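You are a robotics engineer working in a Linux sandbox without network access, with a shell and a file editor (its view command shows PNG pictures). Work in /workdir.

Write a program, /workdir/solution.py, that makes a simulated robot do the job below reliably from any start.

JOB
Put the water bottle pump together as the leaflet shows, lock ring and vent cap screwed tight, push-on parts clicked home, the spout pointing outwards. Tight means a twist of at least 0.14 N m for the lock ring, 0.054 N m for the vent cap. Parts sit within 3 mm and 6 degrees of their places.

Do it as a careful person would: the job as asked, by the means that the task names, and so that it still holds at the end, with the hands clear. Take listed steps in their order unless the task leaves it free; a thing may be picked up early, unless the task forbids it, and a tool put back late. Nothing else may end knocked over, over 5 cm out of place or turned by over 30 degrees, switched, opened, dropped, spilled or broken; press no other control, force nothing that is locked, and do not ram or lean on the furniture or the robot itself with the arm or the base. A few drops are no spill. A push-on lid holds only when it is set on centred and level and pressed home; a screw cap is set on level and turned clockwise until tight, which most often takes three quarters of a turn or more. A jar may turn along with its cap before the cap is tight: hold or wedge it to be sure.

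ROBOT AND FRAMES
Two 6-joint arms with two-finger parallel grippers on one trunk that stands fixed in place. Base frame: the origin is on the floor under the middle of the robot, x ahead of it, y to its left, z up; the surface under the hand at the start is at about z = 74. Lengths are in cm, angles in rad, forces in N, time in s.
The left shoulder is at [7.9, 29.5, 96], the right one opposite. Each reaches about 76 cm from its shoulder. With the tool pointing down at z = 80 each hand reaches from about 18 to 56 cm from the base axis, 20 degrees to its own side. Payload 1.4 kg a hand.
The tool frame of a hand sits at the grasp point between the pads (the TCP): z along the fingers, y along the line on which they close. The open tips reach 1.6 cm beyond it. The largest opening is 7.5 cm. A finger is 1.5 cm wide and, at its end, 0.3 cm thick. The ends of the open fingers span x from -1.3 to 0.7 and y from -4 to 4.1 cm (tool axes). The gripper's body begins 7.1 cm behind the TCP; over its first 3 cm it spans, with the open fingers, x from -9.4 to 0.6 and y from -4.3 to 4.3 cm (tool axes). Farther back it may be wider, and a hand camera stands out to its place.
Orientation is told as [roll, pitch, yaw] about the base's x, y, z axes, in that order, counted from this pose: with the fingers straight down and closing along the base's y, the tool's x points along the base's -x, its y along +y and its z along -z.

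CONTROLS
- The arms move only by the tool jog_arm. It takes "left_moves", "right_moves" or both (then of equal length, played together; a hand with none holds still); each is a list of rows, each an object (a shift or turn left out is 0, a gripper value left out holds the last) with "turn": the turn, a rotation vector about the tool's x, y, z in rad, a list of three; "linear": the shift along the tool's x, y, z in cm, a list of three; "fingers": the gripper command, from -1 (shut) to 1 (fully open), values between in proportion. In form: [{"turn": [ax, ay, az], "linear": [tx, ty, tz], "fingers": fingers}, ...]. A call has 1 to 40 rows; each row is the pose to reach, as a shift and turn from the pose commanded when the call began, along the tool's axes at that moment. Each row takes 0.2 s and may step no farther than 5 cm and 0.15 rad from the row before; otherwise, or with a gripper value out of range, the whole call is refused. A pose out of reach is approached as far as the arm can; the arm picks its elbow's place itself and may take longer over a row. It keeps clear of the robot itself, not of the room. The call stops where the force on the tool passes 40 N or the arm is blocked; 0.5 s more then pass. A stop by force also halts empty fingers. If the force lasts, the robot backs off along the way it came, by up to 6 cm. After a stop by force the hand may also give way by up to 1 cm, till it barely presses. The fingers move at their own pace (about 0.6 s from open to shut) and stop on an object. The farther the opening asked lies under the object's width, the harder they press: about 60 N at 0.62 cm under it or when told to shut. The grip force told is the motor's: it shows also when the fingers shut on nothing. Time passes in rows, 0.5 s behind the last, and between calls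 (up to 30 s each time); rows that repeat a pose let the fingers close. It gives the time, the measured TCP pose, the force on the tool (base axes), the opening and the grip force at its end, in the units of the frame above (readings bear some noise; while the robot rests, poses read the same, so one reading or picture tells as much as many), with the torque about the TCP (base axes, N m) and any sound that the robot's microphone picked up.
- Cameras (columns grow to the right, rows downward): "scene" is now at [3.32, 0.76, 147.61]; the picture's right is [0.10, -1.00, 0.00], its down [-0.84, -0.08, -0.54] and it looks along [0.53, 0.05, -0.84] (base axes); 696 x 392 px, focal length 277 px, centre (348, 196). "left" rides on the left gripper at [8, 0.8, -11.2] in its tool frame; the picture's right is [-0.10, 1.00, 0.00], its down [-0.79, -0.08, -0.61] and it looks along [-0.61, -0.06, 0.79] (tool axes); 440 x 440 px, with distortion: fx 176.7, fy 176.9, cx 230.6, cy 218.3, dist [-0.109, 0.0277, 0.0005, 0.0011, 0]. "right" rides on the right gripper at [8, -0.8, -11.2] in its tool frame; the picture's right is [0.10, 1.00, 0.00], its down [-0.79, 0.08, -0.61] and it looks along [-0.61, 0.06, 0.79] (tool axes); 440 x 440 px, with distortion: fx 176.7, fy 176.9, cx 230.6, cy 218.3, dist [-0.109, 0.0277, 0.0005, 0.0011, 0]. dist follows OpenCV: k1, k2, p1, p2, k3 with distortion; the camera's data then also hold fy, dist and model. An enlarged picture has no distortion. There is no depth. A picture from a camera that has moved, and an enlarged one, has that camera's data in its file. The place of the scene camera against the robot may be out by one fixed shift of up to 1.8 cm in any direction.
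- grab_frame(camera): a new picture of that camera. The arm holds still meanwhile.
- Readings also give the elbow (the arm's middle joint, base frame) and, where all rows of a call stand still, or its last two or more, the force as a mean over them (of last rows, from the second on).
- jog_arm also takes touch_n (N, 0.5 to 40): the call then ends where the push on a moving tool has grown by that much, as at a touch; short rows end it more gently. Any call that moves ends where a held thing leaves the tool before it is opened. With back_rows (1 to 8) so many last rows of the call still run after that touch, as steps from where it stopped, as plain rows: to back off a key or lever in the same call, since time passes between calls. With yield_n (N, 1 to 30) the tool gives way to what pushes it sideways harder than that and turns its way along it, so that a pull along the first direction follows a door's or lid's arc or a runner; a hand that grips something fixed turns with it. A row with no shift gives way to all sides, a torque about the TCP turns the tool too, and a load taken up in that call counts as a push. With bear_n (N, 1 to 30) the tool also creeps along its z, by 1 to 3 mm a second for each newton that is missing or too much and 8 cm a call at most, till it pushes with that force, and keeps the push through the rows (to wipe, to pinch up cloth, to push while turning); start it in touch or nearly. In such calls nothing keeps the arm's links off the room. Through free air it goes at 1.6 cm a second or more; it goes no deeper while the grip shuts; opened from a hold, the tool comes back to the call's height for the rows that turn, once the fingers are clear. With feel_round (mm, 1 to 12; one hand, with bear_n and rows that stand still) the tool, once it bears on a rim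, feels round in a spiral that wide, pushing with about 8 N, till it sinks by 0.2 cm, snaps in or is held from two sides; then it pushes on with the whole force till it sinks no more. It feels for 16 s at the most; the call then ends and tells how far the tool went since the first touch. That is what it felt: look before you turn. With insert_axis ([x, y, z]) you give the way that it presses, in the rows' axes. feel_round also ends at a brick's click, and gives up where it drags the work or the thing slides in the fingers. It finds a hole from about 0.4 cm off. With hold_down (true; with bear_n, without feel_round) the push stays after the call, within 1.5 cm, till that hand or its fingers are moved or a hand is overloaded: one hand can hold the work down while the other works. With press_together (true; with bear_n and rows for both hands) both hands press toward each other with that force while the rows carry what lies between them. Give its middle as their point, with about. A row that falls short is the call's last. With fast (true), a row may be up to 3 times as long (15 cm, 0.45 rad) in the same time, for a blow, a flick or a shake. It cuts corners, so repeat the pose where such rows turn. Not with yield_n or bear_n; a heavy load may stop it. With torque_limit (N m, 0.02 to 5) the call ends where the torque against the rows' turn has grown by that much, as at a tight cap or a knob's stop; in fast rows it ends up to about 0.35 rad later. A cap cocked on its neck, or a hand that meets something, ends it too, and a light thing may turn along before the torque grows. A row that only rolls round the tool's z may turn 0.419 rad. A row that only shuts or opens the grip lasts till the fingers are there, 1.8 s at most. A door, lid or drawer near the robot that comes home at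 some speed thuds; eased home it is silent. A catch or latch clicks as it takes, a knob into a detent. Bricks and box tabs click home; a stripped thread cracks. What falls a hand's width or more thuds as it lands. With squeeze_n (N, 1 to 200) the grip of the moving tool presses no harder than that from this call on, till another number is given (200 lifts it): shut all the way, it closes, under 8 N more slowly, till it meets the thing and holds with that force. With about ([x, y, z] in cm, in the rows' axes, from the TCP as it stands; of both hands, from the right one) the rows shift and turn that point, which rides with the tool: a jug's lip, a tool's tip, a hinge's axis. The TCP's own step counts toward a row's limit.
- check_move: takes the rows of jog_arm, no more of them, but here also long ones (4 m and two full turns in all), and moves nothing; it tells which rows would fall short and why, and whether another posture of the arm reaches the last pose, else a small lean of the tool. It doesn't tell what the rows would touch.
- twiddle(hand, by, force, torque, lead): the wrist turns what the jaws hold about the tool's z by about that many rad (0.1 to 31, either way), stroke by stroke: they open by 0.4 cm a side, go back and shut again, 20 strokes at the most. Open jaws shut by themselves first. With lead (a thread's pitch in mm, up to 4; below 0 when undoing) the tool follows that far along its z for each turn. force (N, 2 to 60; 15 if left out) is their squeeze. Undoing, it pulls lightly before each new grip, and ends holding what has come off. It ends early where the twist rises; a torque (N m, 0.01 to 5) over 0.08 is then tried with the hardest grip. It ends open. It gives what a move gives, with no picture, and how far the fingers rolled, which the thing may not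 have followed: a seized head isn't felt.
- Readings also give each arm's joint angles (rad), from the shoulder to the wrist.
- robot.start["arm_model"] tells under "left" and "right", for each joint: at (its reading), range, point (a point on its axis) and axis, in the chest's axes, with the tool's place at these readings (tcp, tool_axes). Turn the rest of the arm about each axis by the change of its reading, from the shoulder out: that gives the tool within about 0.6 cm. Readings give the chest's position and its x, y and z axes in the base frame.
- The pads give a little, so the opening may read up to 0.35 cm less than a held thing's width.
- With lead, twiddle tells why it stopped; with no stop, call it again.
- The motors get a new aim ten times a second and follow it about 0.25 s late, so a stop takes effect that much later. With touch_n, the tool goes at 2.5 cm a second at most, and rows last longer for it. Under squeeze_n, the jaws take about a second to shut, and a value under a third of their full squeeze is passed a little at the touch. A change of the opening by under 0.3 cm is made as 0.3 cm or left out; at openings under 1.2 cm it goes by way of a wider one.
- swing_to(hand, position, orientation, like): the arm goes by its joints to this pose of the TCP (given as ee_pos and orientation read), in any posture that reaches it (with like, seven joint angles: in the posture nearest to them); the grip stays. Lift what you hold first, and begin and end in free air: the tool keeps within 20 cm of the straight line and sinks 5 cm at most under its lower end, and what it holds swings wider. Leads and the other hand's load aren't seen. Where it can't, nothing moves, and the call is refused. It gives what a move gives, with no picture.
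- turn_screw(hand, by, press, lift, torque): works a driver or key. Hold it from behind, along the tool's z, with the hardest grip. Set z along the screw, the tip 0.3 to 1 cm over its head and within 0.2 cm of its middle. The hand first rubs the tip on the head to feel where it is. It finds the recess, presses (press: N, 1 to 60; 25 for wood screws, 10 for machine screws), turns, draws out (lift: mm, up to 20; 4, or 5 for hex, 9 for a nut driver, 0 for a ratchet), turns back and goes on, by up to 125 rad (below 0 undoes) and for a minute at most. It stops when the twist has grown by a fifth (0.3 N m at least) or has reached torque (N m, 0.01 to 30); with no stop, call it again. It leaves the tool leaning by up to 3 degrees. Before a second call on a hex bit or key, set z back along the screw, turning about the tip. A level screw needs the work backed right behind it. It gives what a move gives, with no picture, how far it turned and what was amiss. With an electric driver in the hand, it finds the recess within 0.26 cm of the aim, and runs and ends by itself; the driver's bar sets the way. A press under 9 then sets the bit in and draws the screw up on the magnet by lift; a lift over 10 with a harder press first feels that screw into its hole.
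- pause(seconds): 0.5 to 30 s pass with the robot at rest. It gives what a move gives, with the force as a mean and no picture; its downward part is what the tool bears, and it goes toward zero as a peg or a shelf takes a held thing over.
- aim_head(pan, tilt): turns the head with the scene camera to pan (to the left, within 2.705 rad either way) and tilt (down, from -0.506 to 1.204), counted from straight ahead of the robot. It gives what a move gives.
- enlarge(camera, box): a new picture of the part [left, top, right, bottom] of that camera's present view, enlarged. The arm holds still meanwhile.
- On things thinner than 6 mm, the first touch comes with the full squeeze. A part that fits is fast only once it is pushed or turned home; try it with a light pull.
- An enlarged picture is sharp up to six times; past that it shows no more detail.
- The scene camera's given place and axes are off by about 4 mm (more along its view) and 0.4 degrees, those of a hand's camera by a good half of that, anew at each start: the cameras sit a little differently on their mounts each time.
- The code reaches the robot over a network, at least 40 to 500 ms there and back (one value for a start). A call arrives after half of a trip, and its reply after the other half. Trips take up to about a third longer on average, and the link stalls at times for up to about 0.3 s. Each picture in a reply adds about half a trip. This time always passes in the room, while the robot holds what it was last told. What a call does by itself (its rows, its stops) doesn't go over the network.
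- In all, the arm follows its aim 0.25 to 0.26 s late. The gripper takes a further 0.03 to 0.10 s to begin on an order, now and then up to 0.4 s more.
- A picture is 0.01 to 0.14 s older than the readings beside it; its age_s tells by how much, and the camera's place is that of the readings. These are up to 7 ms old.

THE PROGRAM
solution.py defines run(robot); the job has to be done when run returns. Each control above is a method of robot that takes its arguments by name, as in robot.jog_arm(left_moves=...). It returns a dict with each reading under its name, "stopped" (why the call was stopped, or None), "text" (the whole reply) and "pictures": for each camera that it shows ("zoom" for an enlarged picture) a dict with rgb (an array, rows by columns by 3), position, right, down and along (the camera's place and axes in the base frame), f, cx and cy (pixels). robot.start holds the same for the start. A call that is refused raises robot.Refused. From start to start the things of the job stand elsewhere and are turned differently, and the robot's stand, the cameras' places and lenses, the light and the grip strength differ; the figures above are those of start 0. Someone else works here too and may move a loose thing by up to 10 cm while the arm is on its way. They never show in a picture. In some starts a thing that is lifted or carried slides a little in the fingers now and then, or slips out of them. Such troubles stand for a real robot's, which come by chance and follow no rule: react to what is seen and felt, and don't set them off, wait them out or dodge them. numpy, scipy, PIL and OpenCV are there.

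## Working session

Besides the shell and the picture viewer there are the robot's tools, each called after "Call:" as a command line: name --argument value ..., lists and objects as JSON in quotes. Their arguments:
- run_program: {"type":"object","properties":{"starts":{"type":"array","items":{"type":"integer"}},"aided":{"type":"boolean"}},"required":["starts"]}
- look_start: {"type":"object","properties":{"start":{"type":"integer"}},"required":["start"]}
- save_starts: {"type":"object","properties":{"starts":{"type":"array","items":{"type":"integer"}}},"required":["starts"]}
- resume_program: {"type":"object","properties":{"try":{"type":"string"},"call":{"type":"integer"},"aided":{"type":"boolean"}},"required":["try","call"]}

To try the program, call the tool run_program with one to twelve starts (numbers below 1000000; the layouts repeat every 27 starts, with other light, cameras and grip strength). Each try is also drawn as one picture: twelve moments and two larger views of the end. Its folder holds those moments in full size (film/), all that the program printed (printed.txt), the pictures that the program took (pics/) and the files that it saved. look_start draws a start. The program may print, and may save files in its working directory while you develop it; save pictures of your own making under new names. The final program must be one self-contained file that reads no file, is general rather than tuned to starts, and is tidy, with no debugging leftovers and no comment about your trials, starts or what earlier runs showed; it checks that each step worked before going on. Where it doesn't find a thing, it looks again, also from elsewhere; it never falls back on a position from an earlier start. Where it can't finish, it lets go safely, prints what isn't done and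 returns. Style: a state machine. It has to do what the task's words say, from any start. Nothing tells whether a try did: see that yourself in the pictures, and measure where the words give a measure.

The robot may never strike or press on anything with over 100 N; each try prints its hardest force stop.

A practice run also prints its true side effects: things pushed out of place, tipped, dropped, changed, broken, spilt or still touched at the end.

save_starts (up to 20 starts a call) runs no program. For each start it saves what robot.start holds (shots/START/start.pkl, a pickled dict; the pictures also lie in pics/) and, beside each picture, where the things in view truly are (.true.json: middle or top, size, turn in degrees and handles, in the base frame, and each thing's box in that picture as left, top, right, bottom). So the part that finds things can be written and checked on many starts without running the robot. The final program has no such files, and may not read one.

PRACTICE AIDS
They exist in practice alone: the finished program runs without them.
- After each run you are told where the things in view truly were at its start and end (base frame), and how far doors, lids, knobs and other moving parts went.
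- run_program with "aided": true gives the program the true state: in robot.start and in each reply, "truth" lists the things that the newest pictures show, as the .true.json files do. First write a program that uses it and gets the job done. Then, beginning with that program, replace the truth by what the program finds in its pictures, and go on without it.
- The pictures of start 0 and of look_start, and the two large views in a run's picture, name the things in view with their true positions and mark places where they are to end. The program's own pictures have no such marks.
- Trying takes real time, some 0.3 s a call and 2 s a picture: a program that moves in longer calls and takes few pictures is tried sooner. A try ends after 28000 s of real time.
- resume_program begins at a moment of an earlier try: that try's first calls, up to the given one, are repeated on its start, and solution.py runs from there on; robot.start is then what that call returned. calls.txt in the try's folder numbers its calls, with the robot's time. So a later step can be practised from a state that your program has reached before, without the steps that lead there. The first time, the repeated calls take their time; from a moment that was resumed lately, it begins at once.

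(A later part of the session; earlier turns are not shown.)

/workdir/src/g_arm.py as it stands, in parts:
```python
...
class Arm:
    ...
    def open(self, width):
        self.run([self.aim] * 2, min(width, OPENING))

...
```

```bash
cd /workdir && cat src/g_arm.py src/j_hands.py
```

```text
# ---------------------------------------------------------------- moving an arm
# The joints are soft springs with friction: a joint comes to rest a lag short of its aim.
# All moves are therefore made in joint space, with the aim led by that lag.

STIFFNESS = np.array([80, 80, 80, 10, 10, 10]) * 100.0          # N cm / rad
RUN_UP = np.array([0.008, 0.02, 0.016, 0.025, 0.025, 0.025])    # a joint is set finely from this far back
HOVER = 0.03                                                    # the shoulder's turn for the last descent
SLACK = np.array([0.0008, 0.0008, 0.001, 0.002, 0.002, 0.002])


class Setback(Exception):
    """Something didn't go as planned, and the step has to be taken up again."""


class Link:
    """The robot; every reply updates both arms."""

    def __init__(self, robot):
        self.robot, self.arms, self.heard = robot, [], ""

    def call(self, name, **arguments):
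        reply = getattr(self.robot, name)(**arguments)
        if "left_ee_pos" in reply:
            self.heard += reply["text"]
            for arm in self.arms:
                arm.read(reply)
        return reply


class Arm:
    """An arm with its gripper and camera. q are the joints as read, aim as commanded, pose is the true tool pose."""

    def __init__(self, link, side, belief):
        start = link.robot.start
        self.link, self.side, self.belief, self.chain = link, side, belief, Chain(start, side)
        self.sign = 1 if side == "left" else -1
        self.way = np.array([1, 1, 1, -1, 1, 1])
        self.lag = np.array([[7, 29, 11, 25, 20, 15], [7, 29, 23, 25, 20, 15]]) / 1000
        # Joint offsets, backlash, sag, passing slack, the base's pose and the tool's.
        self.errors = np.r_[np.zeros(6), [-0.002, -0.001, -0.001, -0.004, -0.004, -0.004], np.zeros(21)]
        belief.start(self, variance([0.03] * 6, [0.002] * 6, [0.006] * 3, SLACK, [0.4] * 3, [0.008] * 3,
                                    [0.25] * 3, [0.006] * 3))
        self.q = self.aim = np.array(start[side + "_joint angles"])[REAL_JOINTS]
        self.read(start)
        self.aim, self.load, self.mount_error = self.q.copy(), None, np.eye(4)
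        self.lens = {key: value for key, value in start["pictures"][side].items() if key != "rgb"}
        self.mount = inv(self.reading) @ camera_frame(self.lens)
        self.home = np.array([-0.35, -0.15, 1.75, 1.2, np.pi / 2, 0])
        link.arms.append(self)

    # ------------------------------------------------------------ where it is

    def read(self, reply):
        def own(name):
            return np.array(reply[f"{self.side}_{name}"], float)
        self.reading = pose(own("ee_pos"), Rotation.from_euler("xyz", own("orientation")).as_matrix() @ DOWN)
        q = self.chain.inverse(self.reading)
        coarse = own("joint angles")[REAL_JOINTS]
        q = coarse if q is None or abs(q - coarse).max() > 0.02 else q
        keep = np.ones(len(self.errors))
        keep[15:21] = np.exp(-np.sqrt(abs(q - self.q)))
        self.errors *= keep
        self.belief.fade(self, keep, variance(np.zeros(15), SLACK * np.sqrt(1 - keep[15:21] ** 2), np.zeros(12)))
        self.q, self.width, self.grip_force = q, float(own("width")), float(own("grip_force"))
        self.wrench = np.r_[own("ft_force"), 100 * own("ft_torque")]

    def joint_terms(self, q, play):
        """How the first 21 errors turn the joints."""
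        pitch = np.cumsum(q[1:4])
        arms = np.sin(pitch + np.angle(self.chain.links)) * (1, 1, 0.8)
        sag = np.zeros((6, 3))
        sag[1:4] = np.diag(np.cumsum(arms[::-1])[::-1])
        return np.c_[np.eye(6), np.diag(play), sag, np.eye(6)]

    def ends(self):
        base = pose(self.chain.points[0])
        return nudged(base, self.errors[21:27]) @ inv(base), nudged(np.eye(4), self.errors[27:])

    @property
    def play(self):
        return np.tanh((self.aim - self.q) / 0.006)

    def pose_at(self, q, play=None):
        base, tool = self.ends()
        return base @ self.chain.forward(q + self.joint_terms(q, self.way if play is None else play) @ self.errors[:21]) @ tool

    @property
    def pose(self):
        return self.pose_at(self.q, self.play)

    def joints_for(self, T, room=0.06):
        """The joints, as read, that put the tool at T; None if it can't get there."""
        base, tool = self.ends()
        q = self.chain.inverse(inv(base) @ T @ inv(tool))
        if q is not None:
            q = q - self.joint_terms(q, self.way) @ self.errors[:21]
            if self.chain.room(q) >= room:
                return q
        return None

    def terms(self, point):
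        T = self.pose
        joints = self.chain.jacobian(self.q + self.errors[:6], point) @ self.joint_terms(self.q, self.play)
        return [(self, np.c_[joints, lever(self.chain.points[0], point), lever(T[:3, 3], point) @ twice(T[:3, :3])])]

    def correct(self, step):
        self.errors += step

    def believed(self, told=None):
        """Where the hand's camera truly is, given where the robot says it is."""
        return self.pose @ inv(self.mount_error) @ (self.mount if told is None else inv(self.reading) @ told)

    def beads(self, q=None, width=None, own_view=False):
        """Spheres that cover the arm: the fingers first, then the hand and the links."""
        q, width = self.q if q is None else q, self.width if width is None else width
        T, points, _ = self.chain.unfold(q + self.joint_terms(q, self.way) @ self.errors[:21])
        base, tool = self.ends()
        fingers = FINGER_BEADS + (0, width / 2, 0, 0)
        lens = np.zeros((0, 4)) if own_view else [np.r_[self.mount[:3, 3], 1.8]]
        hand = np.vstack([fingers, fingers * (1, -1, 1, 1), HAND_BEADS, lens])
        links = [np.r_[points[i] + s * (points[i + 1] - points[i]), 4.2] for i in (1, 2) for s in (0.25, 0.5, 0.75, 1)]
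        links = np.array([*links, np.r_[points[4], 3.8]])
        return np.vstack([np.c_[apply(base @ T @ tool, hand[:, :3]), hand[:, 3]],
                          np.c_[apply(base, links[:, :3]), links[:, 3]]])

    def screens(self, own_view):
        """The arm as shapes that hide things from a camera."""
        T = self.pose
        rest = self.beads(own_view=own_view)[2 * len(FINGER_BEADS) + 12:]
        return [*[(FINGER_HULLS[s], T @ pose(s * self.width / 2 * EY)) for s in (-1, 1)], (PALM, T),
                ([Beads(rest)], np.eye(4))]

    # ------------------------------------------------------------ commands

    def send(self, aims, width=None, **options):
        """Takes the aim through these joint angles, a row or more for each. Tells why it stopped, if it did."""
        path, last = [], self.aim
        for aim in aims:
            step = gap(self.chain.forward(aim), self.chain.forward(last))
            count = 1 + int(max(norm(step[:3]) / 3.6, norm(step[3:]) / 0.125, abs(aim - last).max() / 0.14))
            path += [last + (aim - last) * (i + 1) / count for i in range(count)]
            last = aim
        fingers = {} if width is None else {"fingers": float(np.clip(2 * width / OPENING - 1, -1, 1))}
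        for first in range(0, len(path), 40):
            back = inv(self.chain.forward(self.aim))
            poses = [back @ self.chain.forward(aim) for aim in path[first:first + 40]]
            rows = [{"linear": T[:3, 3].tolist(), "turn": rotvec(T[:3, :3]).tolist(), **fingers} for T in poses]
            self.aim = path[first:first + 40][-1].copy()
            reply = self.link.call("jog_arm", **{self.side + "_moves": rows}, **options)
            trouble = reply["stopped"] or ("out of reach" if "out of reach" in reply["text"] else None)
            if trouble:
                self.aim = self.q + self.chain.jacobian(self.q, self.reading[:3, 3]).T @ self.wrench / STIFFNESS
                return trouble
        return None

    def run(self, aims, width=None, **options):
        trouble = self.send(aims, width, **options)
        if trouble:
            raise Setback(f"the {self.side} arm stopped: {trouble}")

    def lead(self, way):
        """The lag of each joint when it goes that way."""
        return np.where(way > 0, self.lag[1], -self.lag[0]) * (way != 0)

    def learn_lag(self, way, rate):
        for j in np.flatnonzero(way):
            seen = np.clip((self.aim[j] - self.q[j]) * way[j], -0.01, 0.07)
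            self.lag[int(way[j] > 0), j] += rate * (seen - self.lag[int(way[j] > 0), j])

    def follow(self, path, width=None, **options):
        """Takes the joints themselves through these angles."""
        aims, last, way, lead = [], self.q, np.zeros(6), self.aim - self.q
        for q in path:
            going = abs(q - last) > 0.002
            way = np.where(going, np.sign(q - last), way)
            lead = np.where(going, self.lead(way), lead)
            if abs(q - last).max() > 0.12:
                aims.append(last + lead + 0.15 * (q - last))
            aims.append(q + lead)
            last = q
        self.run(aims, width, **options)

    def line(self, T, step=1.2):
        """The joints along the straight way from here to T; None if part of it is out of reach."""
        here = self.pose
        d = gap(T, here)
        count = 1 + int(max(norm(d[:3]) / step, norm(d[3:]) / 0.1))
        path = [self.joints_for(nudged(here, d * (i + 1) / count), room=0.03) for i in range(count)]
        return None if any(q is None for q in path) else path

    def slide_to(self, T, width=None, step=1.2, **options):
        path = self.line(T, step)
        if path is None:
            raise Setback(f"the {self.side} arm can't go straight there")
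        self.follow(path, width, **options)

    def set_joints(self, target, chosen):
        """Sets the chosen joints finely: each steps back and comes up from its usual side."""
        way = self.way * chosen
        behind = (target - self.q) * way > RUN_UP
        back = np.where(chosen, target - way * RUN_UP + self.lead(np.where(behind, way, -way)), self.aim)
        end = np.where(chosen, target + self.lead(way), self.aim)
        self.run([back, back, back, (back + end) / 2, end])
        self.learn_lag(way, 0.7)

    def nearest(self, T, point, chosen, weights):
        """The joints that come nearest to T when only the chosen ones turn, and the weighted miss at point."""
        local, q = apply(inv(T), point), self.q.copy()
        play = np.where(chosen, self.way, self.play)
        for _ in range(4):
            here = self.pose_at(q, play)
            miss = weights * np.r_[point - apply(here, local), gap(T, here)[3:]]
            J = weights[:, None] * self.chain.jacobian(q + self.errors[:6], apply(here, local))[:, chosen]
            q[chosen] += np.linalg.lstsq(J, miss, rcond=None)[0]
        return q, miss

    def hover(self, T, point, within=0.08, tilt=0.02, turn=0.05, height=HOVER):
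        """Stands so that the shoulder alone, coming down, takes the tool to T. Tells if it had to move."""
        weights = 1 / np.array([within, within, within, tilt, tilt, turn])
        for attempt in range(7):
            for joints, enough in (([1], 1.0), ([0, 1, 3], 0.7), ([0, 1, 3, 4, 5], 0.7), (range(6), np.inf)):
                chosen = np.isin(range(6), joints)
                q, miss = self.nearest(T, point, chosen, weights)
                if max(norm(miss[:3]), norm(miss[3:5]), abs(miss[5])) < enough * (1 + 0.1 * attempt):
                    break
            q[1] -= height
            chosen &= abs(q - self.q) > 0.0004
            chosen[1] = abs(q[1] - self.q[1]) > 0.3 * height
            if not chosen.any():
                return attempt > 0
            self.set_joints(q, chosen)
        return True

    def descend(self, T, point):
        """Comes down from hovering, by the shoulder alone, till point is at its height."""
        shoulder = np.arange(6) == 1
        q, _ = self.nearest(T, point, shoulder, np.array([0, 0, 1, 0, 0, 0]))
        end = np.where(shoulder, q + self.lead(self.way), self.aim)
        self.run([(self.aim + end) / 2, end])

    def open(self, width):
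        self.run([self.aim] * 2, min(width, OPENING))

    def shut(self, force):
        self.run([self.aim] * 3, 0, squeeze_n=force)


# ---------------------------------------------------------------- taking and putting

class Lost(Setback):
    """A part isn't where it was believed to be."""

    def __init__(self, part):
        super().__init__(f"the {part.kind.name} is not where it was")
        self.part = part


class Hands:
    """The two arms' everyday skills."""

    def __init__(self, robot):
        self.link, self.belief = Link(robot), Belief()
        self.arms = [Arm(self.link, side, self.belief) for side in ("left", "right")]
        self.parts = {kind: Part(kind, self.belief) for kind in (BODY, DISH, *STEPS)}
        self.body = self.parts[BODY]
        self.sight = Sight(self.link, self.belief, list(self.parts.values()))

    def partner(self, arm):
        return self.arms[arm is self.arms[0]]

    def room(self, arm, leave_out=(), alone=False):
        partner = self.partner(arm)
        return Room(self.sight, arm, leave_out, partner.beads(partner.home) if alone else None)

    def travel(self, arm, goal, width=None):
        """Goes to these joint angles by a clear way."""
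        carried = None if arm.load is None else apply(arm.load.local, arm.load.skin())
        arm.follow(self.room(arm).route(goal, max(arm.width, width or 0), carried), width)
        self.check_load(arm)

    def park(self, arm):
        if abs(arm.q - arm.home).max() > 0.1:
            self.travel(arm, arm.home)

    def check_load(self, arm):
        part = arm.load
        if part is not None and arm.width < 0.6 * arm.held_width:
            arm.load, part.parent, part.local = None, None, None
            raise Lost(part)

    def viewpoint(self, arm, point, turn, lean, distance):
        """Joints from which the hand's camera sees the point just ahead of the fingers; None if there are none."""
        R = tool_axes(azimuth(point - arm.chain.points[0]) + turn, lean)
        lens = arm.mount[:3, 3]
        q = arm.joints_for(pose(point - R @ (lens + distance * unit(np.array([3.5, 0, 1.5]) - lens)), R), 0.1)
        return q if q is not None and self.room(arm).clearance(q) > 3.5 else None

    def calibrate(self, arm):
        """Learns the arm's errors by looking at the parts from a few sides."""
        self.park(self.partner(arm))
        loose = [p for p in self.parts.values() if p.local is not None and p.parent is None]
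        lens_known, seen = False, 0
        for spot, turn, lean in (((40, 12), 0, 0.15), ((44, 0), 1.2, 0.1), ((40, 28), -1.2, 0.1), ((58, 8), 0, 0.6),
                                 ((34, 0), -0.7, 0.0), ((48, 20), 0.5, 0.4)):
            spot = np.array([spot[0], arm.sign * spot[1], TABLE])
            for part in sorted(loose, key=lambda p: norm(p.middle - spot) - 2 * p.kind.across):
                q = self.viewpoint(arm, part.middle, turn, lean, 25.0)
                if q is not None:
                    self.travel(arm, q, OPENING)
                    lens_known = lens_known or self.sight.calibrate_lens(arm)
                    view = self.sight.zoom(arm, part.middle, 10.0)
                    for near in sorted(loose, key=lambda p: norm(p.middle - part.middle))[:4]:
                        if view.inside(view.project(near.middle), 25):
                            seen += self.sight.measure(view, near, least=0.6)
                    break
            if seen >= 9:
                break
        return lens_known and seen >= 3

    def choose_grasp(self, part, cost):
        """The grasp with the most room and the least cost, and what cost made of it; cost gives None for a useless one."""
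        options = []
        for arm in self.arms:
            room = self.room(arm, [part, part.parent], alone=True)
            for grasp in grasps(arm, part):
                clear = standing(room, grasp, part.pose @ grasp.tool)
                if clear is not None:
                    q = arm.joints_for(part.pose @ grasp.tool)
                    options.append((2 * grasp.slant + 0.25 * abs(q[5]) - clear, grasp))
        best = (np.inf, None, None)
        for own, grasp in sorted(options, key=lambda option: option[0]):
            if own < best[0]:
                more = cost(grasp)
                if more is not None and own + more[0] < best[0]:
                    best = (own + more[0], grasp, more[1])
        return best[1:]

    def take(self, part, grasp, force):
        """Looks, goes down round the part, looks again and grips."""
        arm, sign = grasp.arm, part.parent or part
        self.park(self.partner(arm))
        planned = part.pose
        self.travel(arm, arm.joints_for(grasp.above(planned @ grasp.tool), 0.03), grasp.opening)
        if not self.sight.look(arm, sign, reach=1.5):
            raise Lost(sign)
        if norm(gap(part.pose, planned) * (1, 1, 1, 5, 5, 5)) > 2.0:
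            raise Setback(f"the {part.kind.name} has moved")
        T = part.pose @ grasp.tool
        arm.slide_to(lifted(T, 1.4))
        arm.hover(T, apply(T, TIP * EZ), within=0.25, tilt=0.03)
        if not self.sight.look(arm, sign, least=0.4):
            arm.slide_to(grasp.above(T))
            raise Lost(sign)
        T = part.pose @ grasp.tool
        arm.hover(T, apply(T, TIP * EZ), within=0.12, tilt=0.02)
        arm.descend(T, apply(T, TIP * EZ))
        self.grip(arm, part, grasp.width, force)

    def grip(self, arm, part, width, force):
        """Shuts the fingers on a part that lies between them."""
        local = inv(arm.pose) @ part.pose
        arm.shut(force)
        if not width - 0.6 < arm.width < width + 0.35:
            arm.open(width + 1.8)
            arm.slide_to(lifted(arm.pose, 4))
            raise Lost(part)
        if part.parent is not None and part in part.parent.fitted:
            part.parent.fitted.remove(part)
        if part.upright and part.kind.round:
            local[1, 3] = local[1, 2] * (local[2, 3] - 0.5) / local[2, 2]
        part.put(arm.pose @ local, arm, variance(0.1, 0.12, 0.12, 0.02, 0.03, 0.03))
        arm.load, arm.held_width = part, arm.width

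    def lift(self, arm, height):
        """Lifts what the hand holds, and looks how it sits in the fingers."""
        part, T = arm.load, arm.pose
        arm.slide_to(pose(T[:3, 3] + height * (EZ - 0.6 * T[:3, 2] * (1, 1, 0)), T[:3, :3]))
        self.check_load(arm)

    def release(self, arm, by=1.2):
        arm.open(arm.width + by)
        part, arm.load = arm.load, None
        return part

    def put_down(self, arm, grasp, place):
        """Sets what the hand holds on the table with this pose."""
        part = arm.load
        self.travel(arm, arm.joints_for(grasp.above(place @ grasp.tool), 0.03))
        self.sight.look(arm, part)
        T = lifted(place, -0.05) @ inv(part.local)
        arm.slide_to(lifted(T, 1.4))
        arm.hover(T, place[:3, 3], within=0.5, tilt=0.025, turn=0.1)
        arm.descend(T, place[:3, 3])
        self.check_load(arm)
        self.release(arm, 1.8)
        part.rest(set_down(part.kind, part.pose, part.pose[:3, 3] + 100 * EZ))
        arm.slide_to(grasp.above(arm.pose))
```

```bash
cd /workdir && cat src/h_sight.py src/i_plan.py exp/dev.py exp/e2.py mk.sh
```

```text
# ---------------------------------------------------------------- seeing

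class Head:
    """The scene camera."""

    side = "scene"

    def __init__(self, link, belief):
        link.call("aim_head", pan=0.0, tilt=1.03)
        self.lens = {k: v for k, v in link.call("grab_frame", camera="scene")["pictures"]["scene"].items() if k != "rgb"}
        self.errors = np.zeros(6)
        belief.start(self, variance([1.0] * 3, [0.007] * 3))

    def believed(self, told=None):
        return nudged(camera_frame(self.lens) if told is None else told, self.errors)

    def terms(self, point):
        return [(self, lever(self.believed()[:3, 3], point))]

    def correct(self, step):
        self.errors += step


def tints(rgb):
    """log(red / green), log(blue / green) and log brightness of each pixel."""
    logs = np.log(cv2.GaussianBlur(rgb.astype(np.float32), (0, 0), 0.6) + 8)
    return np.dstack([logs[..., 0] - logs[..., 1], logs[..., 2] - logs[..., 1], logs.max(2)])


class Table:
    """The table top in a picture of the scene camera: its colour, its near edge and what stands tall on it."""

    CELL = 0.5
    TALL = 28.0
    CHEST = 21.0        # the robot's chest hides what is nearer

    def __init__(self, view, screens):
        x, y = np.meshgrid(np.arange(8, 100, self.CELL), np.arange(-80, 80, self.CELL), indexing="ij")
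        self.cells = np.dstack([x, y, np.full_like(x, TABLE)])
        pixels = view.project(self.cells)
        coarse = hidden(screens, self.cells[::2, ::2].reshape(-1, 3), view.eye).reshape(x[::2, ::2].shape)
        covered = ndimage.binary_dilation(coarse, iterations=2).repeat(2, 0).repeat(2, 1)
        seen = view.inside(pixels) & ~covered
        top = view.sample(tints(view.rgb), pixels)
        middle = top[seen & (abs(x - 46) < 12) & (abs(y) < 36)]
        self.wood = np.median(middle[middle[:, 2] > np.percentile(middle[:, 2], 30)], axis=0)
        top -= self.wood
        self.inward, self.edge = self.near_edge(top[..., 2], seen & (abs(y) < 50) & (x > self.CHEST))
        foreign = (np.hypot(top[..., 0], top[..., 1]) > 0.11) & seen & (self.inside(self.cells) > 6)
        foreign = ndimage.uniform_filter(foreign.astype(float), 5) > 0.5
        foreign = ndimage.binary_fill_holes(foreign)
        core = ndimage.distance_transform_edt(np.pad(foreign, 12, mode="edge"))[12:-12, 12:-12] * self.CELL > 5.5
        self.tall = foreign & (ndimage.distance_transform_edt(~core) * self.CELL < 8)
        self.small = foreign & ~self.tall & (top[..., 2] > -0.5)
        self.wall_distance = ndimage.distance_transform_edt(~self.tall) * self.CELL

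    def near_edge(self, light, seen):
        """The innermost of the sharp straight steps from dark to light, as a direction and a distance."""
        slope = np.dstack(np.gradient(light))[seen]
        found = [(0.3, self.CHEST, 0.0)]
        for angle in np.radians(np.arange(-56, 57)):
            d = ((self.cells[seen] @ heading(angle) + 100) / self.CELL).astype(int)
            count = np.bincount(d)
            step = np.bincount(d, np.clip(slope @ heading(angle)[:2] / 0.12, -1, 1)) / np.maximum(count, 90)
            distance = (np.arange(len(step)) + 0.5) * self.CELL - 100
            step[distance > 40] = 0
            found += [(step[i], distance[i], angle) for i in np.flatnonzero(step == ndimage.maximum_filter1d(step, 7))]
        best, _, angle = max(found)
        return heading(angle), max(d for step, d, a in found if abs(a - angle) < 0.02 and step >= 0.6 * best)

    def inside(self, points):
        return np.asarray(points) @ self.inward - self.edge

    def from_walls(self, points):
        index = ((np.asarray(points)[..., :2] - self.cells[0, 0, :2]) / self.CELL).round().astype(int)
        index = np.clip(index, 0, np.array(self.tall.shape) - 1)
        return self.wall_distance[index[..., 0], index[..., 1]]

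    def account_for(self, view, parts):
        """Makes columns (x, y, radius, top) of the small things that are none of the parts."""
        outlines = [apply(part.pose, part.skin()) for part in parts]
        self.edge = min([self.edge] + [(p @ self.inward).min() - 1.5 for p in outlines])
        shadows = np.vstack([view.eye + (p - view.eye) * (TABLE - view.eye[2]) / (p[:, 2:] - view.eye[2])
                             for p in outlines])
        labels, count = ndimage.label(ndimage.binary_closing(self.small, iterations=2))
        self.strangers = np.zeros((0, 4))
        for i in range(count):
            cells = self.cells[labels == i + 1]
            centre = cells.mean(0)
            if len(cells) > 12 and np.linalg.norm(shadows - centre, axis=1).min() > 3.5:
                radius = min(np.linalg.norm(cells - centre, axis=1).max(), 8) + 0.5
                self.strangers = np.vstack([self.strangers, (*centre[:2], radius, TABLE + min(1.3 * radius, 8))])

    def spots(self, view, kind):
        """Places on the table that have the colour of this kind of part, the likeliest first."""
        t = tints(view.rgb) - self.wood
        along = t[..., :2] @ unit(kind.colour) / norm(kind.colour)
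        across = abs(t[..., :2] @ unit([kind.colour[1], -kind.colour[0]])) / norm(kind.colour)
        white = norm(kind.colour) < 0.25
        match = (along > 0.55) & (along < 1.7) & (across < 0.42 * along) & (t[..., 2] > (-0.45 if white else -1.1))
        labels, _ = ndimage.label(ndimage.binary_closing(match, iterations=2) | match)
        found = []
        for i, box in enumerate(ndimage.find_objects(labels)):
            rows, columns = np.nonzero(labels[box] == i + 1)
            if not 4 <= len(rows) <= 2000:
                continue
            pixels = np.c_[columns + box[1].start, rows + box[0].start]
            place = view.on_plane(pixels.mean(0), TABLE + min(kind.middle[2], kind.width / 2))
            if self.inside(place) < -10 or self.from_walls(place) == 0 or place[0] > 85 or abs(place[1]) > 65:
                continue
            size = 4 * np.sqrt(np.linalg.eigvalsh(np.cov(pixels.T)) + 0.3) * norm(place - view.eye) / view.f
            colour = np.median(t[pixels[:, 1], pixels[:, 0], :2], axis=0)
            miss = norm(np.log(size / (kind.across, 1.7 * kind.radius))) + norm(colour - kind.colour) / norm(kind.colour)
            found.append((miss, place))
        return [place for miss, place in sorted(found, key=lambda f: f[0]) if miss < 2]


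class Sight:
    """Takes pictures, fits parts to them and hands the results to the belief."""

    def __init__(self, link, belief, parts):
        self.link, self.belief, self.parts = link, belief, parts
        self.head = Head(link, belief)
        self.table = None

    def zoom(self, camera, point=None, radius=0.0):
        """An enlarged picture round a point; without one, the camera's whole view."""
        lens = camera.lens
        size = np.array([696, 392] if camera is self.head else [440, 440])
        centre, half = size / 2, size / 2
        if point is not None:
            c = apply(inv(camera.believed()), point)
            x = c[:2] / max(c[2], 1.0)
            k1, k2 = lens.get("dist", (0, 0))[:2]
            r2 = min(x @ x, 2.0)
            half = half * np.clip(radius / norm(c) * lens["f"] / half[1], 1 / 6, 1)
            centre = np.clip(x * (1 + k1 * r2 + k2 * r2 * r2) * lens["f"] + (lens["cx"], lens["cy"]), half, size - half)
        box = np.r_[centre - half, centre + half].round().astype(int).tolist()
        view = View(self.link.call("enlarge", camera=camera.side, box=box)["pictures"]["zoom"])
        view.camera, view.frame = camera, camera.believed(view.told)
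        return view

    def screens(self, camera, part=None):
        """What may hide the part from that camera."""
        screens = [screen for arm in self.link.arms for screen in arm.screens(arm is camera)]
        for other in self.parts if part else ():
            if other is not part and other.local is not None and other not in part.fitted:
                if norm(other.middle - part.middle) < other.kind.radius + part.kind.radius + 5:
                    screens.append((other.kind.shape, other.pose))
        return screens

    def calibrate_lens(self, arm):
        """Finds how the camera sits on the hand, from the open fingertips. Tells if it saw them."""
        view = self.zoom(arm, apply(arm.pose, -0.3 * EZ), 5.0)
        view.frame = inv(arm.reading) @ view.told
        tips = [(FINGERTIPS, np.eye(4))]
        starts = [T for d in (-0.6, 0, 0.6) for T in slide(view, tips, pose(d * unit(view.eye)), 0.8, count=1)]
        fit = max((refine(view, tips, T, spread(0.3, 0.0005)) for T in starts), key=lambda f: f.score)
        if fit.score > 0.55:
            arm.mount_error = fit.T
        return fit.score > 0.55

    def freedom(self, part):
        """How far the part may have got, unseen, from where it was: a covariance in its parent's frame."""
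        if part.parent is None:
            return variance(1.0, 1.0, 0, 0, 0, 0 if part.kind.round and part.upright else 0.15)
        if isinstance(part.parent, Arm):
            return variance(0.4, 0.05, 0.4, 0.03, 0.15, 0.05)
        return variance(0.15, 0.15, 0.5, 0.08, 0.08, 0.1)

    def fit(self, view, part, reach=0.0):
        """The best fit of the part within reach of where it is believed to be."""
        view.frame = view.camera.believed(view.told)
        T, shapes, screens = part.pose, part.shapes(), self.screens(view.camera, part)
        H = self.belief.rows(part, view.camera, T[:3, 3])
        known = H @ self.belief.cov @ H.T
        turn = twice(np.eye(3) if part.parent is None else part.parent.pose[:3, :3])
        prior = np.linalg.inv(2 * known + turn @ self.freedom(part) @ turn.T + variance([0.03] * 3, [0.006] * 3))
        best = refine(view, shapes, T, prior, screens)
        reach = max(reach, 3 * np.sqrt(np.trace(known[:3, :3])))
        if best.score < 0.72:
            for start in slide(view, shapes, T, reach + 0.5, screens):
                other = refine(view, shapes, start, prior, screens, expected=T)
                best = other if other.score > best.score + 0.04 and other.count > 0.6 * best.count else best
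        best.pull = (best.info + prior) @ gap(best.T, T)
        return best

    def measure(self, view, part, reach=0.0, least=0.5):
        """Fits the part and takes the result in. Tells if the part was seen."""
        fit = self.fit(view, part, reach)
        if fit.score < least or fit.count < 25:
            return False
        sight = part.middle - view.eye
        pixel = norm(sight) / view.f
        bias = variance([0.6 * pixel] * 3, [0.006 + 0.7 * pixel / part.kind.radius] * 3)
        bias[:3, :3] += np.outer(sight, sight) * (0.002 + 0.4 * pixel / (part.kind.width / 2)) ** 2
        A = lever(part.middle, part.pose[:3, 3])
        damp = np.linalg.inv(np.eye(6) + fit.info @ A @ bias @ A.T)
        info, pull = damp @ fit.info, damp @ fit.pull
        H = self.belief.rows(part, view.camera, part.pose[:3, 3])
        surprise = pull @ np.linalg.solve(info + info @ H @ self.belief.cov @ H.T @ info + 1e-6 * np.eye(6), pull)
        if surprise > 25:
            part.loosen(self.freedom(part))
        self.belief.update(H, info, pull)
        return True

    def look(self, camera, part, reach=0.0, least=0.5):
        """One picture of one part."""
        points = apply(part.pose, part.skin())
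        middle = (points.min(0) + points.max(0)) / 2
        view = self.zoom(camera, middle, np.linalg.norm(points - middle, axis=1).max() + 0.5 + reach)
        return self.measure(view, part, reach, least)

    def survey(self):
        view = self.zoom(self.head)
        self.table = Table(view, self.screens(self.head))
        return view

    def identify(self, view, kind, place, screens):
        """The best fit of a kind of part at rest near a place."""
        view.frame = view.camera.believed(view.told)
        shapes, best = [(kind.shape, np.eye(4))], Fit(None, 0.0, 0, None)
        H = self.belief.rows(Fixed, view.camera, place)
        doubt = H @ self.belief.cov @ H.T
        rests = [np.eye(4), *kind.lying]
        for rest in rests[::-1] if kind in (PIPE, SPOUT) else rests:
            level = abs(rest[2, 2]) > 0.97
            prior = np.linalg.inv(doubt + variance(2, 2, 0.03, [0.003 if level else 0.02] * 2, 0.3))
            tries = []
            for yaw in [0] if kind.round and level else np.arange(16) * np.pi / 8:
                T = pose(R=rot(yaw * EZ)) @ rest
                T[:3, 3] += np.r_[place[:2] - apply(T, kind.middle)[:2], TABLE]
                for start in slide(view, shapes, T, 2.0, count=2 if kind.round and level else 1):
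                    tries.append(refine(view, shapes, start, prior, blurs=(7, 3.5)))
            for rough in sorted(tries, key=lambda f: -f.score)[:4]:
                fit = refine(view, shapes, rough.T, prior, screens, blurs=(3, 1.5, 1, 0.9))
                best = fit if fit.score > best.score and fit.count > 30 else best
            if best.score > 0.68 and kind is not SPOUT:
                break
        return best

    def find(self, parts):
        """Searches the table for these parts with the scene camera. Returns those it didn't find."""
        whole, views, missing = self.survey(), [], []
        screens = self.screens(self.head)
        for part in parts:
            kind = part.kind
            taken = [p for p in self.parts if p.local is not None and p not in parts] + \
                    [p for p in parts[:parts.index(part)] if p not in missing]
            best, best_view = Fit(None, 0.52, 0, None), None
            spots = [place for place in self.table.spots(whole, BALL if kind is DISH else kind)
                     if all(norm((p.middle - place)[:2]) > p.kind.across / 2 + 0.5 for p in taken)]
            for place in spots[:5]:
                margin = (kind.radius + 1.5) / norm(place - whole.eye)
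                view = next((v for v in views if v.inside(v.project(place), margin * v.f)), None)
                if view is None:
                    view = self.zoom(self.head, place, 9.0)
                    views.append(view)
                fit = self.identify(view, kind, place, screens)
                best, best_view = (fit, view) if fit.score > best.score else (best, best_view)
                if best.score > 0.68:
                    break
            if best_view is None:
                part.local = None
                missing.append(part)
            else:
                part.rest(set_down(kind, best.T, best_view.eye), within=2.0)
                self.measure(best_view, part)
        self.table.account_for(whole, [p for p in self.parts if p.local is not None and p.parent is None])
        return missing


class Fixed:
    """Anything that is known without error."""

    @staticmethod
    def terms(point):
        return []


def set_down(kind, T, eye):
    """The resting pose on the table that is nearest to T, as seen from eye."""
    rest = max([np.eye(4), *kind.lying], key=lambda r: r[2, :3] @ T[2, :3])
    R = T[:3, :3] @ rest[:3, :3].T
    down = pose(R=rot(EZ * np.arctan2(R[1, 0] - R[0, 1], R[0, 0] + R[1, 1]))) @ rest
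    d = T[:3, 3] - eye
    down[:3, 3] = eye + d * (TABLE + rest[2, 3] - eye[2]) / d[2]
    return down


# ---------------------------------------------------------------- planning

class Room:
    """What one arm has to keep clear of, as things stand."""

    def __init__(self, sight, arm, leave_out=(), other=None):
        self.arm, self.table = arm, sight.table
        standing = [p for p in sight.parts if p.local is not None and p.parent is None and p not in leave_out]
        self.columns = np.vstack([self.table.strangers, *(part.columns() for part in standing)])
        if other is None:
            partner = next(a for a in sight.link.arms if a is not arm)
            other = partner.beads()
        self.other = other

    def distance(self, beads):
        """The least distance from these spheres to the things on the table."""
        beads = beads[beads[:, 2] - beads[:, 3] < TABLE + Table.TALL + 3]
        if not len(beads):
            return 9.0
        wall = np.maximum(self.table.from_walls(beads), beads[:, 2] - TABLE - Table.TALL) - beads[:, 3]
        aside = cdist(beads[:, :2], self.columns[:, :2]) - self.columns[:, 2]
        over = beads[:, 2:3] - self.columns[:, 3]
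        d = np.hypot(np.maximum(aside, 0), np.maximum(over, 0)) + np.minimum(np.maximum(aside, over), 0)
        return min(wall.min() + 0.5, (d - beads[:, 3:]).min(initial=9.0))

    def clearance(self, q, width=None, carried=None, low=False):
        """The arm's least distance from anything. With low, the fingers may come down to the table."""
        beads = self.arm.beads(q, width)
        if carried is not None:
            beads = np.vstack([np.c_[apply(self.arm.pose_at(q), carried), np.full(len(carried), 0.1)], beads])
        height = (beads[:, 2] - beads[:, 3] - TABLE)[-BULKY_BEADS if low else 0:].min()
        near = self.other[self.other[:, 3] > 1] if abs(self.other[0, 1] - beads[0, 1]) > 25 else self.other
        partner = (cdist(beads[:, :3], near[:, :3]) - beads[:, 3:] - near[:, 3]).min()
        trunk = (np.hypot(np.maximum(beads[:, 0] - 11, 0), np.maximum(abs(beads[:, 1]) - 16, 0)) - beads[:, 3]).min()
        return min(self.distance(beads), height, partner, trunk)

    def along(self, path, **how):
        """The least clearance on the way through these joint angles."""
        least = np.inf
        for a, b in zip(path, path[1:]):
            count = 1 + int((abs(b - a) * (50, 50, 40, 25, 18, 12)).max() / 2)
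            least = min(least, *(self.clearance(a + (b - a) * (i + 1) / count, **how) for i in range(count)))
        return least

    def route(self, goal, width, carried):
        """Joint angles that lead to the goal well clear of everything."""
        arm, how = self.arm, dict(width=width, carried=carried)
        enough = min(2.5, self.clearance(arm.q, **how) - 0.2, self.clearance(goal, **how) - 0.2)

        def raised(q, by):
            return np.clip(q + by * np.array([0, -1, 0.1, 0.6, 0, 0]), arm.chain.low + 0.06, arm.chain.high - 0.06)

        def drawn_in(q, by):
            return q + by * (np.r_[q[0], arm.home[1:]] - q)

        vias = [[]] + [[raised(arm.q, by), raised(goal, by)] for by in (0.1, 0.2, 0.35)]
        vias += [[raised(arm.q, a), drawn_in(raised(arm.q, a), b), drawn_in(raised(goal, a), b), raised(goal, a)]
                 for a in (0.03, 0.15, 0.3) for b in (0.5, 1.0)]
        best = (-np.inf, None)
        for via in vias:
            best = max(best, (self.along([arm.q, *via, goal], **how), [*via, goal]), key=lambda b: b[0])
            if best[0] >= enough:
                break
        if best[0] < min(0.5, enough - 0.5):
            raise Setback(f"no clear way for the {arm.side} arm")
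        return best[1]


class Grasp:
    """A way to take a part: the arm, the tool's pose in the part's frame, and the widths."""

    def __init__(self, arm, part, T, width, slant):
        self.arm, self.tool, self.width, self.slant = arm, inv(part.pose) @ T, width, slant
        self.opening = min(width + 1.8, OPENING)
        self.rise = max(apply(part.pose, part.kind.skin)[:, 2].max() + 2.2 - apply(T, TIP * EZ)[2], 3.5)

    def above(self, T):
        """Where the hand waits before it goes down to T."""
        return pose(T[:3, 3] + self.rise * (EZ - 0.6 * T[:3, 2] * (1, 1, 0)), T[:3, :3])


def tip_at(place, R):
    """The tool pose with these axes whose fingertips' lowest point is at place."""
    return pose(place - R @ (0.1 - 0.6 * np.clip(R[2, 0] / 0.55, -1, 1), 0, TIP), R)


def grasps(arm, part):
    """The ways in which the arm might take the part where it is."""
    kind, T = part.kind, part.pose
    ahead = azimuth(T[:3, 3] - arm.chain.points[0])
    if abs(T[2, 2]) > 0.9 and kind is not SPOUT:
        foot = apply(T, kind.skin)[:, 2].min()
        place = np.r_[T[:2, 3], foot + kind.hold - TIP]
        for lean in (0, 0.2, 0.4, 0.6, 0.78):
            for turn in np.arange(-1.8, 1.9, 0.3) if lean < 0.3 else np.arange(-0.9, 1, 0.3):
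                yield Grasp(arm, part, tip_at(place, tool_axes(ahead + turn, lean)), kind.width, lean)
        return
    axis = unit(T[:3, 0 if kind is SPOUT else 2] * (1, 1, 0))
    for sense in (1, -1):
        spot, width = {SPOUT: ((3.55 - 0.35 * sense, 0, 2.02), 1.0), PIPE: ((0, 0, 0.75), 1.91)}.get(
            kind, ((0, 0, min(kind.height / 2, 2.3)), kind.width))
        centre = apply(T, spot)
        for lean in (0, 0.2, -0.2, 0.45, 0.75):
            for roll in (0, 0.25, -0.25, 0.5, -0.5):
                R = rot(axis * roll) @ tool_axes(azimuth(sense * axis), lean)
                depth = min(0.7, (centre[2] - TABLE - 0.17 - abs(R[2, 1]) * (width / 2 + 1.1)) / np.cos(roll))
                if depth > 0.05:
                    place = centre - depth * rot(axis * roll) @ EZ
                    yield Grasp(arm, part, tip_at(place, R), width, np.hypot(lean, 2 * roll))


def standing(room, grasp, T, carried=None):
    """How well the arm can go down to tool pose T and up again: the clearance, or None if it can't."""
    down, up = room.arm.joints_for(T, 0.1), room.arm.joints_for(grasp.above(T), 0.08)
    if down is None or up is None:
        return None
    clear = min(room.clearance(q, grasp.opening, low=True) for q in (down, (down + up) / 2, up))
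    return min(clear, 2.5, 8 * room.arm.chain.room(down)) if clear > 0.5 else None


import pickle,time,traceback,os
np.set_printoptions(precision=2,suppress=True,linewidth=200)
class Dev:
    def __init__(s): s.f=open('log.txt','w'); s.n=0; s.k=0; s.ims=[]; s.t=0; s.truth={}; s.rec=[]; s.t0=time.time(); s.sheets=0; s.job=None
D=None
def log(*a): D.f.write('[%d %.0f] '%(D.n,D.t)+' '.join(str(x) for x in a)+'\n'); D.f.flush()
_call=Link.call
def call(self,name,**k):
    r=_call(self,name,**k); D.n+=1; D.t=r.get('time_s',D.t)
    for t in r.get('truth') or []: D.truth[t['name']]=t
    if 'left_ee_pos' in r:
        D.rec.append((D.n,name,{a:b for a,b in k.items() if not a.endswith('moves')},{a:b for a,b in r.items() if a not in('pictures','truth')},[(a.aim.copy(),a.q.copy(),a.pose) for a in self.arms]))
        extra=[l for l in r['text'].split('\n') if l.strip() and not l.startswith(('time_s','left_','right_','chest','head pan','truth'))]
        if r['stopped'] or extra: log('   REPLY',name,r['stopped'],' | '.join(extra)[:300])
    return r
Link.call=call
def overlay(view,things,screens,label,size=260):
    im=(255*(view.rgb[:,:,::-1]/255.)**.75).astype(np.uint8); L=Outline(view,things,screens)
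    u=np.vstack([view.project(things[0][1][:3,3])[None],L.pixels]); c=(u.min(0)+u.max(0))/2; w=max((u.max(0)-u.min(0)).max()/2*1.15+10,50)
    s=size/(2*w)*(1 if view.camera.side=='scene' else -1); M=np.array([[s,0,size/2-s*c[0]],[0,s,size/2-s*c[1]]])
    im=cv2.warpAffine(im,M,(size,size),flags=cv2.INTER_CUBIC if abs(s)>1 else cv2.INTER_AREA)
    for p in L.pixels@M[:,:2].T+M[:,2]: cv2.circle(im,tuple((p*16).round().astype(int).tolist()),6,(0,255,0),-1,cv2.LINE_AA,4)
    cv2.putText(im,label,(3,12),0,.42,(0,255,255),1,cv2.LINE_AA); os.makedirs('ov',exist_ok=True); cv2.imwrite('ov/%03d.png'%D.k,im)
_fit=Sight.fit
def fit_(self,view,part,reach=0.):
    f=_fit(self,view,part,reach); D.k+=1; d=gap(f.T,part.pose); D.fit=f
    log('  fit#%d'%D.k,view.camera.side[0],part.kind.name,'%.2f'%f.score,f.count,d[:3],np.degrees(d[3:]).round(1))
    overlay(view,[(s,f.T@a) for s,a in part.shapes()],self.screens(view.camera,part),'%d %s %s %.2f'%(D.k,view.camera.side[0],part.kind.name,f.score))
    if KEEP:
        v={k:x for k,x in view.__dict__.items() if k not in('camera','planes','directed')}
        pickle.dump((v,view.camera.side,part.kind.name,part.pose,f.T,[(k.name,a) for k,a in part.members()],[(a.pose,a.width) for a in self.link.arms]),open('ov/%03d.pkl'%D.k,'wb'))
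    return f
Sight.fit=fit_
KEEP=True
def traced(cls,*names):
    for name in names:
        def wrap_(fn,name):
            def g(self,*a,**k):
                log(name,*[x.kind.name if isinstance(x,Part) else x.side if isinstance(x,Arm) else '%s %.2f'%(x.arm.side,x.slant) if isinstance(x,Grasp) else '' for x in a])
                return fn(self,*a,**k)
            return g
        if hasattr(cls,name): setattr(cls,name,wrap_(getattr(cls,name),name))
traced(Hands,'take','put_down','calibrate','park')
def miss_of(arm,T,point):
    return np.r_[apply(arm.pose@inv(T),point)-point,np.degrees(gap(arm.pose,T)[3:])]
_hover=Arm.hover
def hover_(self,T,point,*a,**k):
    n=D.n; r=_hover(self,T,point,*a,**k); q,m=self.nearest(T,point,np.arange(6)==1,np.ones(6))
    log('  hover',self.side[0],D.n-n,'calls; miss',m[:3],np.degrees(m[3:]).round(1),'up %.0f'%(1000*(q[1]-self.q[1])),'lag',((self.aim-self.q)*1000).round().astype(int)); return r
Arm.hover=hover_
_desc=Arm.descend
def desc_(self,T,point,*a,**k):
    r=_desc(self,T,point,*a,**k); log('  descend',miss_of(self,T,point),'F',self.wrench.round()); return r
Arm.descend=desc_
def checkpoint(job,name):
    r=job.link.robot; job.link.robot=None; kinds={k:k.name for k in (BODY,DISH,*STEPS)}
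    class P(pickle.Pickler):
        def persistent_id(s,o): return o.name if isinstance(o,Kind) else ('cls',o.__name__) if isinstance(o,type) and globals().get(o.__name__) is o else None
    with open('cp_%s.pkl'%name,'wb') as f: P(f).dump((job,D.n))
    job.link.robot=r; log('CHECKPOINT',name,D.n)
def restore(robot,path):
    kinds={k.name:k for k in (BODY,DISH,*STEPS)}
    class U(pickle.Unpickler):
        def persistent_load(s,i): return kinds[i] if isinstance(i,str) else globals()[i[1]]
    job,D.n=U(open(path,'rb')).load(); job.link.robot=robot; return job
def report(job):
    for p in job.parts.values():
        t=D.truth.get(p.kind.name)
        if t and p.local is not None: log('  truth',p.kind.name,p.middle-t['centre'])
def dev_run(robot,fn):
    global D
    D=Dev()
    for t in robot.start.get('truth') or []: D.truth[t['name']]=t
    try: fn(robot)
    except Exception: log(traceback.format_exc()); print('EXC',traceback.format_exc()[-300:])
    pickle.dump(D.rec,open('rec.pkl','wb')); log('real %.0f s'%(time.time()-D.t0))

def main(robot):
    H=Hands(robot); S=H.sight
    for a in H.arms: a.follow([a.home])
    loose=[H.parts[k] for k in (SEAL,DISH,CAGE,RING,CAP,TOP,SPOUT,BELLOWS,BODY,PIPE)]
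    log('missing',[p.kind.name for p in S.find(loose)]); report(H); log(S.table.strangers)
    dish,ball=H.parts[DISH],H.parts[BALL]; ball.put(lifted(dish.pose,.4),dish,variance([.03]*3,[.01]*3)); dish.fitted.append(ball)
    for a in H.arms: log(H.calibrate(a),a.mount_error[:3,3],a.errors[:15]*1000,a.errors[21:]); report(H)
    H.park(H.arms[1]); S.find([]); log(S.head.errors)
    checkpoint(H,'cal')
    body=H.body; place=pose((37,11,TABLE),rot(EZ*np.radians(-160)))
    def cost(g):
        c=standing(H.room(g.arm,[body],alone=True),g,place@g.tool)
        return None if c is None else (2.5-c,None)
    g,_=H.choose_grasp(body,cost); H.take(body,g,20); H.lift(g.arm,4); S.look(g.arm,body); H.put_down(g.arm,g,place); S.look(g.arm,body)
    checkpoint(H,'body')
def run(robot): dev_run(robot,main)
#!/bin/bash
# usage: mk.sh experiment.py  -> solution.py = src + experiment
cat src/*.py "$@" > solution.py; python -m py_compile solution.py
```

```bash
cd /workdir && ls pics tmp runs runs/011_start0 runs/011_start0/ov | head -150; python -c "
import json
d=json.load(open('shots/0/pics/000_scene.true.json'))
for t in d if isinstance(d,list) else d['things']: print(t)
" | cut -c1-400
```

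```text
pics:

runs:
001_start0
003_start0
004_start0
004_start4
005_start4
006_start4
007_start0
008_start0
009_start0
010_start0
011_start0

runs/011_start0:
calls.txt
cp_body.pkl
cp_cal.pkl
film
film.png
log.txt
ov
pics
printed.txt
rec.pkl
solution.py

runs/011_start0/ov:
001.pkl
001.png
002.pkl
002.png
003.pkl
003.png
004.pkl
004.png
005.pkl
005.png
006.pkl
006.png
007.pkl
007.png
008.pkl
008.png
009.pkl
009.png
010.pkl
010.png
011.pkl
011.png
012.pkl
012.png
013.pkl
013.png
014.pkl
014.png
015.pkl
015.png
016.pkl
016.png
017.pkl
017.png
018.pkl
018.png
019.pkl
019.png
020.pkl
020.png
021.pkl
021.png
022.pkl
022.png
023.pkl
023.png
024.pkl
024.png
025.pkl
025.png
026.pkl
026.png
027.pkl
027.png
028.pkl
028.png
029.pkl
029.png
030.pkl
030.png
031.pkl
031.png
032.pkl
032.png
033.pkl
033.png
034.pkl
034.png

tmp:
a.png
b.png
body.pkl
kerr_left.pkl
kerr_right.pkl
{'name': 'pump body', 'centre': [49.0, 1.4, 76.9], 'size': [11.5, 6.8, 5.8], 'yaw': -98.0, 'tilt': 0, 'foot_top_z': [74.0, 79.8], 'box': [344, 185, 382, 212]}
{'name': 'seal ring', 'centre': [57.8, -2.6, 74.4], 'size': [4.0, 4.0, 0.8], 'yaw': -31.0, 'tilt': 0, 'foot_top_z': [74.0, 74.8], 'box': [370, 174, 383, 185]}
{'name': 'valve ball', 'centre': [46.4, 17.2, 75.2], 'size': [1.6, 1.6, 1.6], 'yaw': -120.0, 'tilt': 0, 'foot_top_z': [74.4, 76.0]}
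{'name': 'bellows', 'centre': [34.6, 19.7, 77.6], 'size': [4.0, 4.0, 7.2], 'yaw': 105.0, 'tilt': 0, 'foot_top_z': [74.0, 81.2], 'box': [285, 226, 302, 247]}
{'name': 'valve cage', 'centre': [47.1, 29.6, 75.3], 'size': [2.6, 2.6, 2.6], 'yaw': 165.0, 'tilt': 0, 'foot_top_z': [74.0, 76.6], 'box': [266, 193, 275, 204]}
{'name': 'lock ring', 'centre': [50.5, -13.4, 74.9], 'size': [5.8, 5.8, 1.9], 'yaw': 114.0, 'tilt': 0, 'foot_top_z': [74.0, 75.9], 'box': [401, 191, 421, 210]}
{'name': 'vent cap', 'centre': [42.8, -12.9, 74.8], 'size': [2.2, 2.2, 1.6], 'yaw': 132.0, 'tilt': 0, 'foot_top_z': [74.0, 75.6], 'box': [406, 218, 414, 227]}
{'name': 'riser pipe', 'centre': [41.4, -2.6, 74.8], 'size': [1.9, 1.9, 6.0], 'yaw': 158.0, 'tilt': 94, 'foot_top_z': [73.4, 76.2], 'box': [364, 221, 385, 229]}
{'name': 'spout', 'centre': [34.4, 1.0, 74.8], 'size': [7.6, 1.9, 2.8], 'yaw': 129.0, 'tilt': 90, 'foot_top_z': [73.6, 75.9], 'box': [347, 234, 374, 257]}
{'name': 'press top', 'centre': [51.0, -25.9, 75.0], 'size': [5.2, 5.2, 2.0], 'yaw': -49.0, 'tilt': 0, 'foot_top_z': [74.0, 76.0], 'box': [443, 194, 462, 211]}
{'name': 'new lamp disc', 'centre': [37.0, -50.0, 74.9], 'size': [4.7, 4.7, 1.8], 'yaw': -90.0, 'tilt': 0, 'foot_top_z': [74.0, 75.8], 'box': [536, 244, 557, 262]}
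{'name': 'small dish', 'centre': [46.4, 17.2, 74.5], 'size': [5.4, 5.3, 1.1], 'yaw': -120.0, 'tilt': 0, 'foot_top_z': [74.0, 75.1], 'box': [301, 197, 319, 212]}
{'name': 'frosted lens', 'centre': [47.0, -47.0, 74.8], 'size': [4.7, 4.7, 1.7], 'yaw': -90.0, 'tilt': 0, 'foot_top_z': [74.0, 75.7], 'box': [518, 211, 537, 227]}
{'name': 'spot lamp base', 'centre': [44.0, -65.0, 76.9], 'size': [9.0, 9.0, 5.8], 'yaw': -90.0, 'tilt': 0, 'foot_top_z': [74.0, 79.8], 'box': [585, 220, 615, 250]}
{'name': 'reflector', 'centre': [55.0, -53.0, 75.2], 'size': [4.7, 4.7, 2.4], 'yaw': -90.0, 'tilt': 0, 'foot_top_z': [74.0, 76.4], 'box': [530, 189, 551, 206]}
{'name': 'burnt lamp disc', 'centre': [33.0, -75.0, 74.9], 'size': [4.7, 4.7, 1.8], 'yaw': -90.0, 'tilt': 0, 'foot_top_z': [74.0, 75.8], 'box': [638, 266, 662, 285]}
```

```bash
cd /workdir && cat mont.py && python mont.py tmp/m.png 5 1 runs/011_start0/ov/{011,014,016,020,025,030,031,032,033,034}.png
```

```text
import sys
from PIL import Image
# usage: mont.py out cols scale files...
out=sys.argv[1]; cols=int(sys.argv[2]); sc=float(sys.argv[3]); fs=sys.argv[4:]
ims=[Image.open(f).convert('RGB') for f in fs]
ims=[i.resize((int(i.width*sc),int(i.height*sc)),Image.LANCZOS) for i in ims]
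w=max(i.width for i in ims); h=max(i.height for i in ims)
rows=(len(ims)+cols-1)//cols
M=Image.new('RGB',(w*cols,h*rows))
for k,i in enumerate(ims): M.paste(i,((k%cols)*w,(k//cols)*h))
M.save(out)
```

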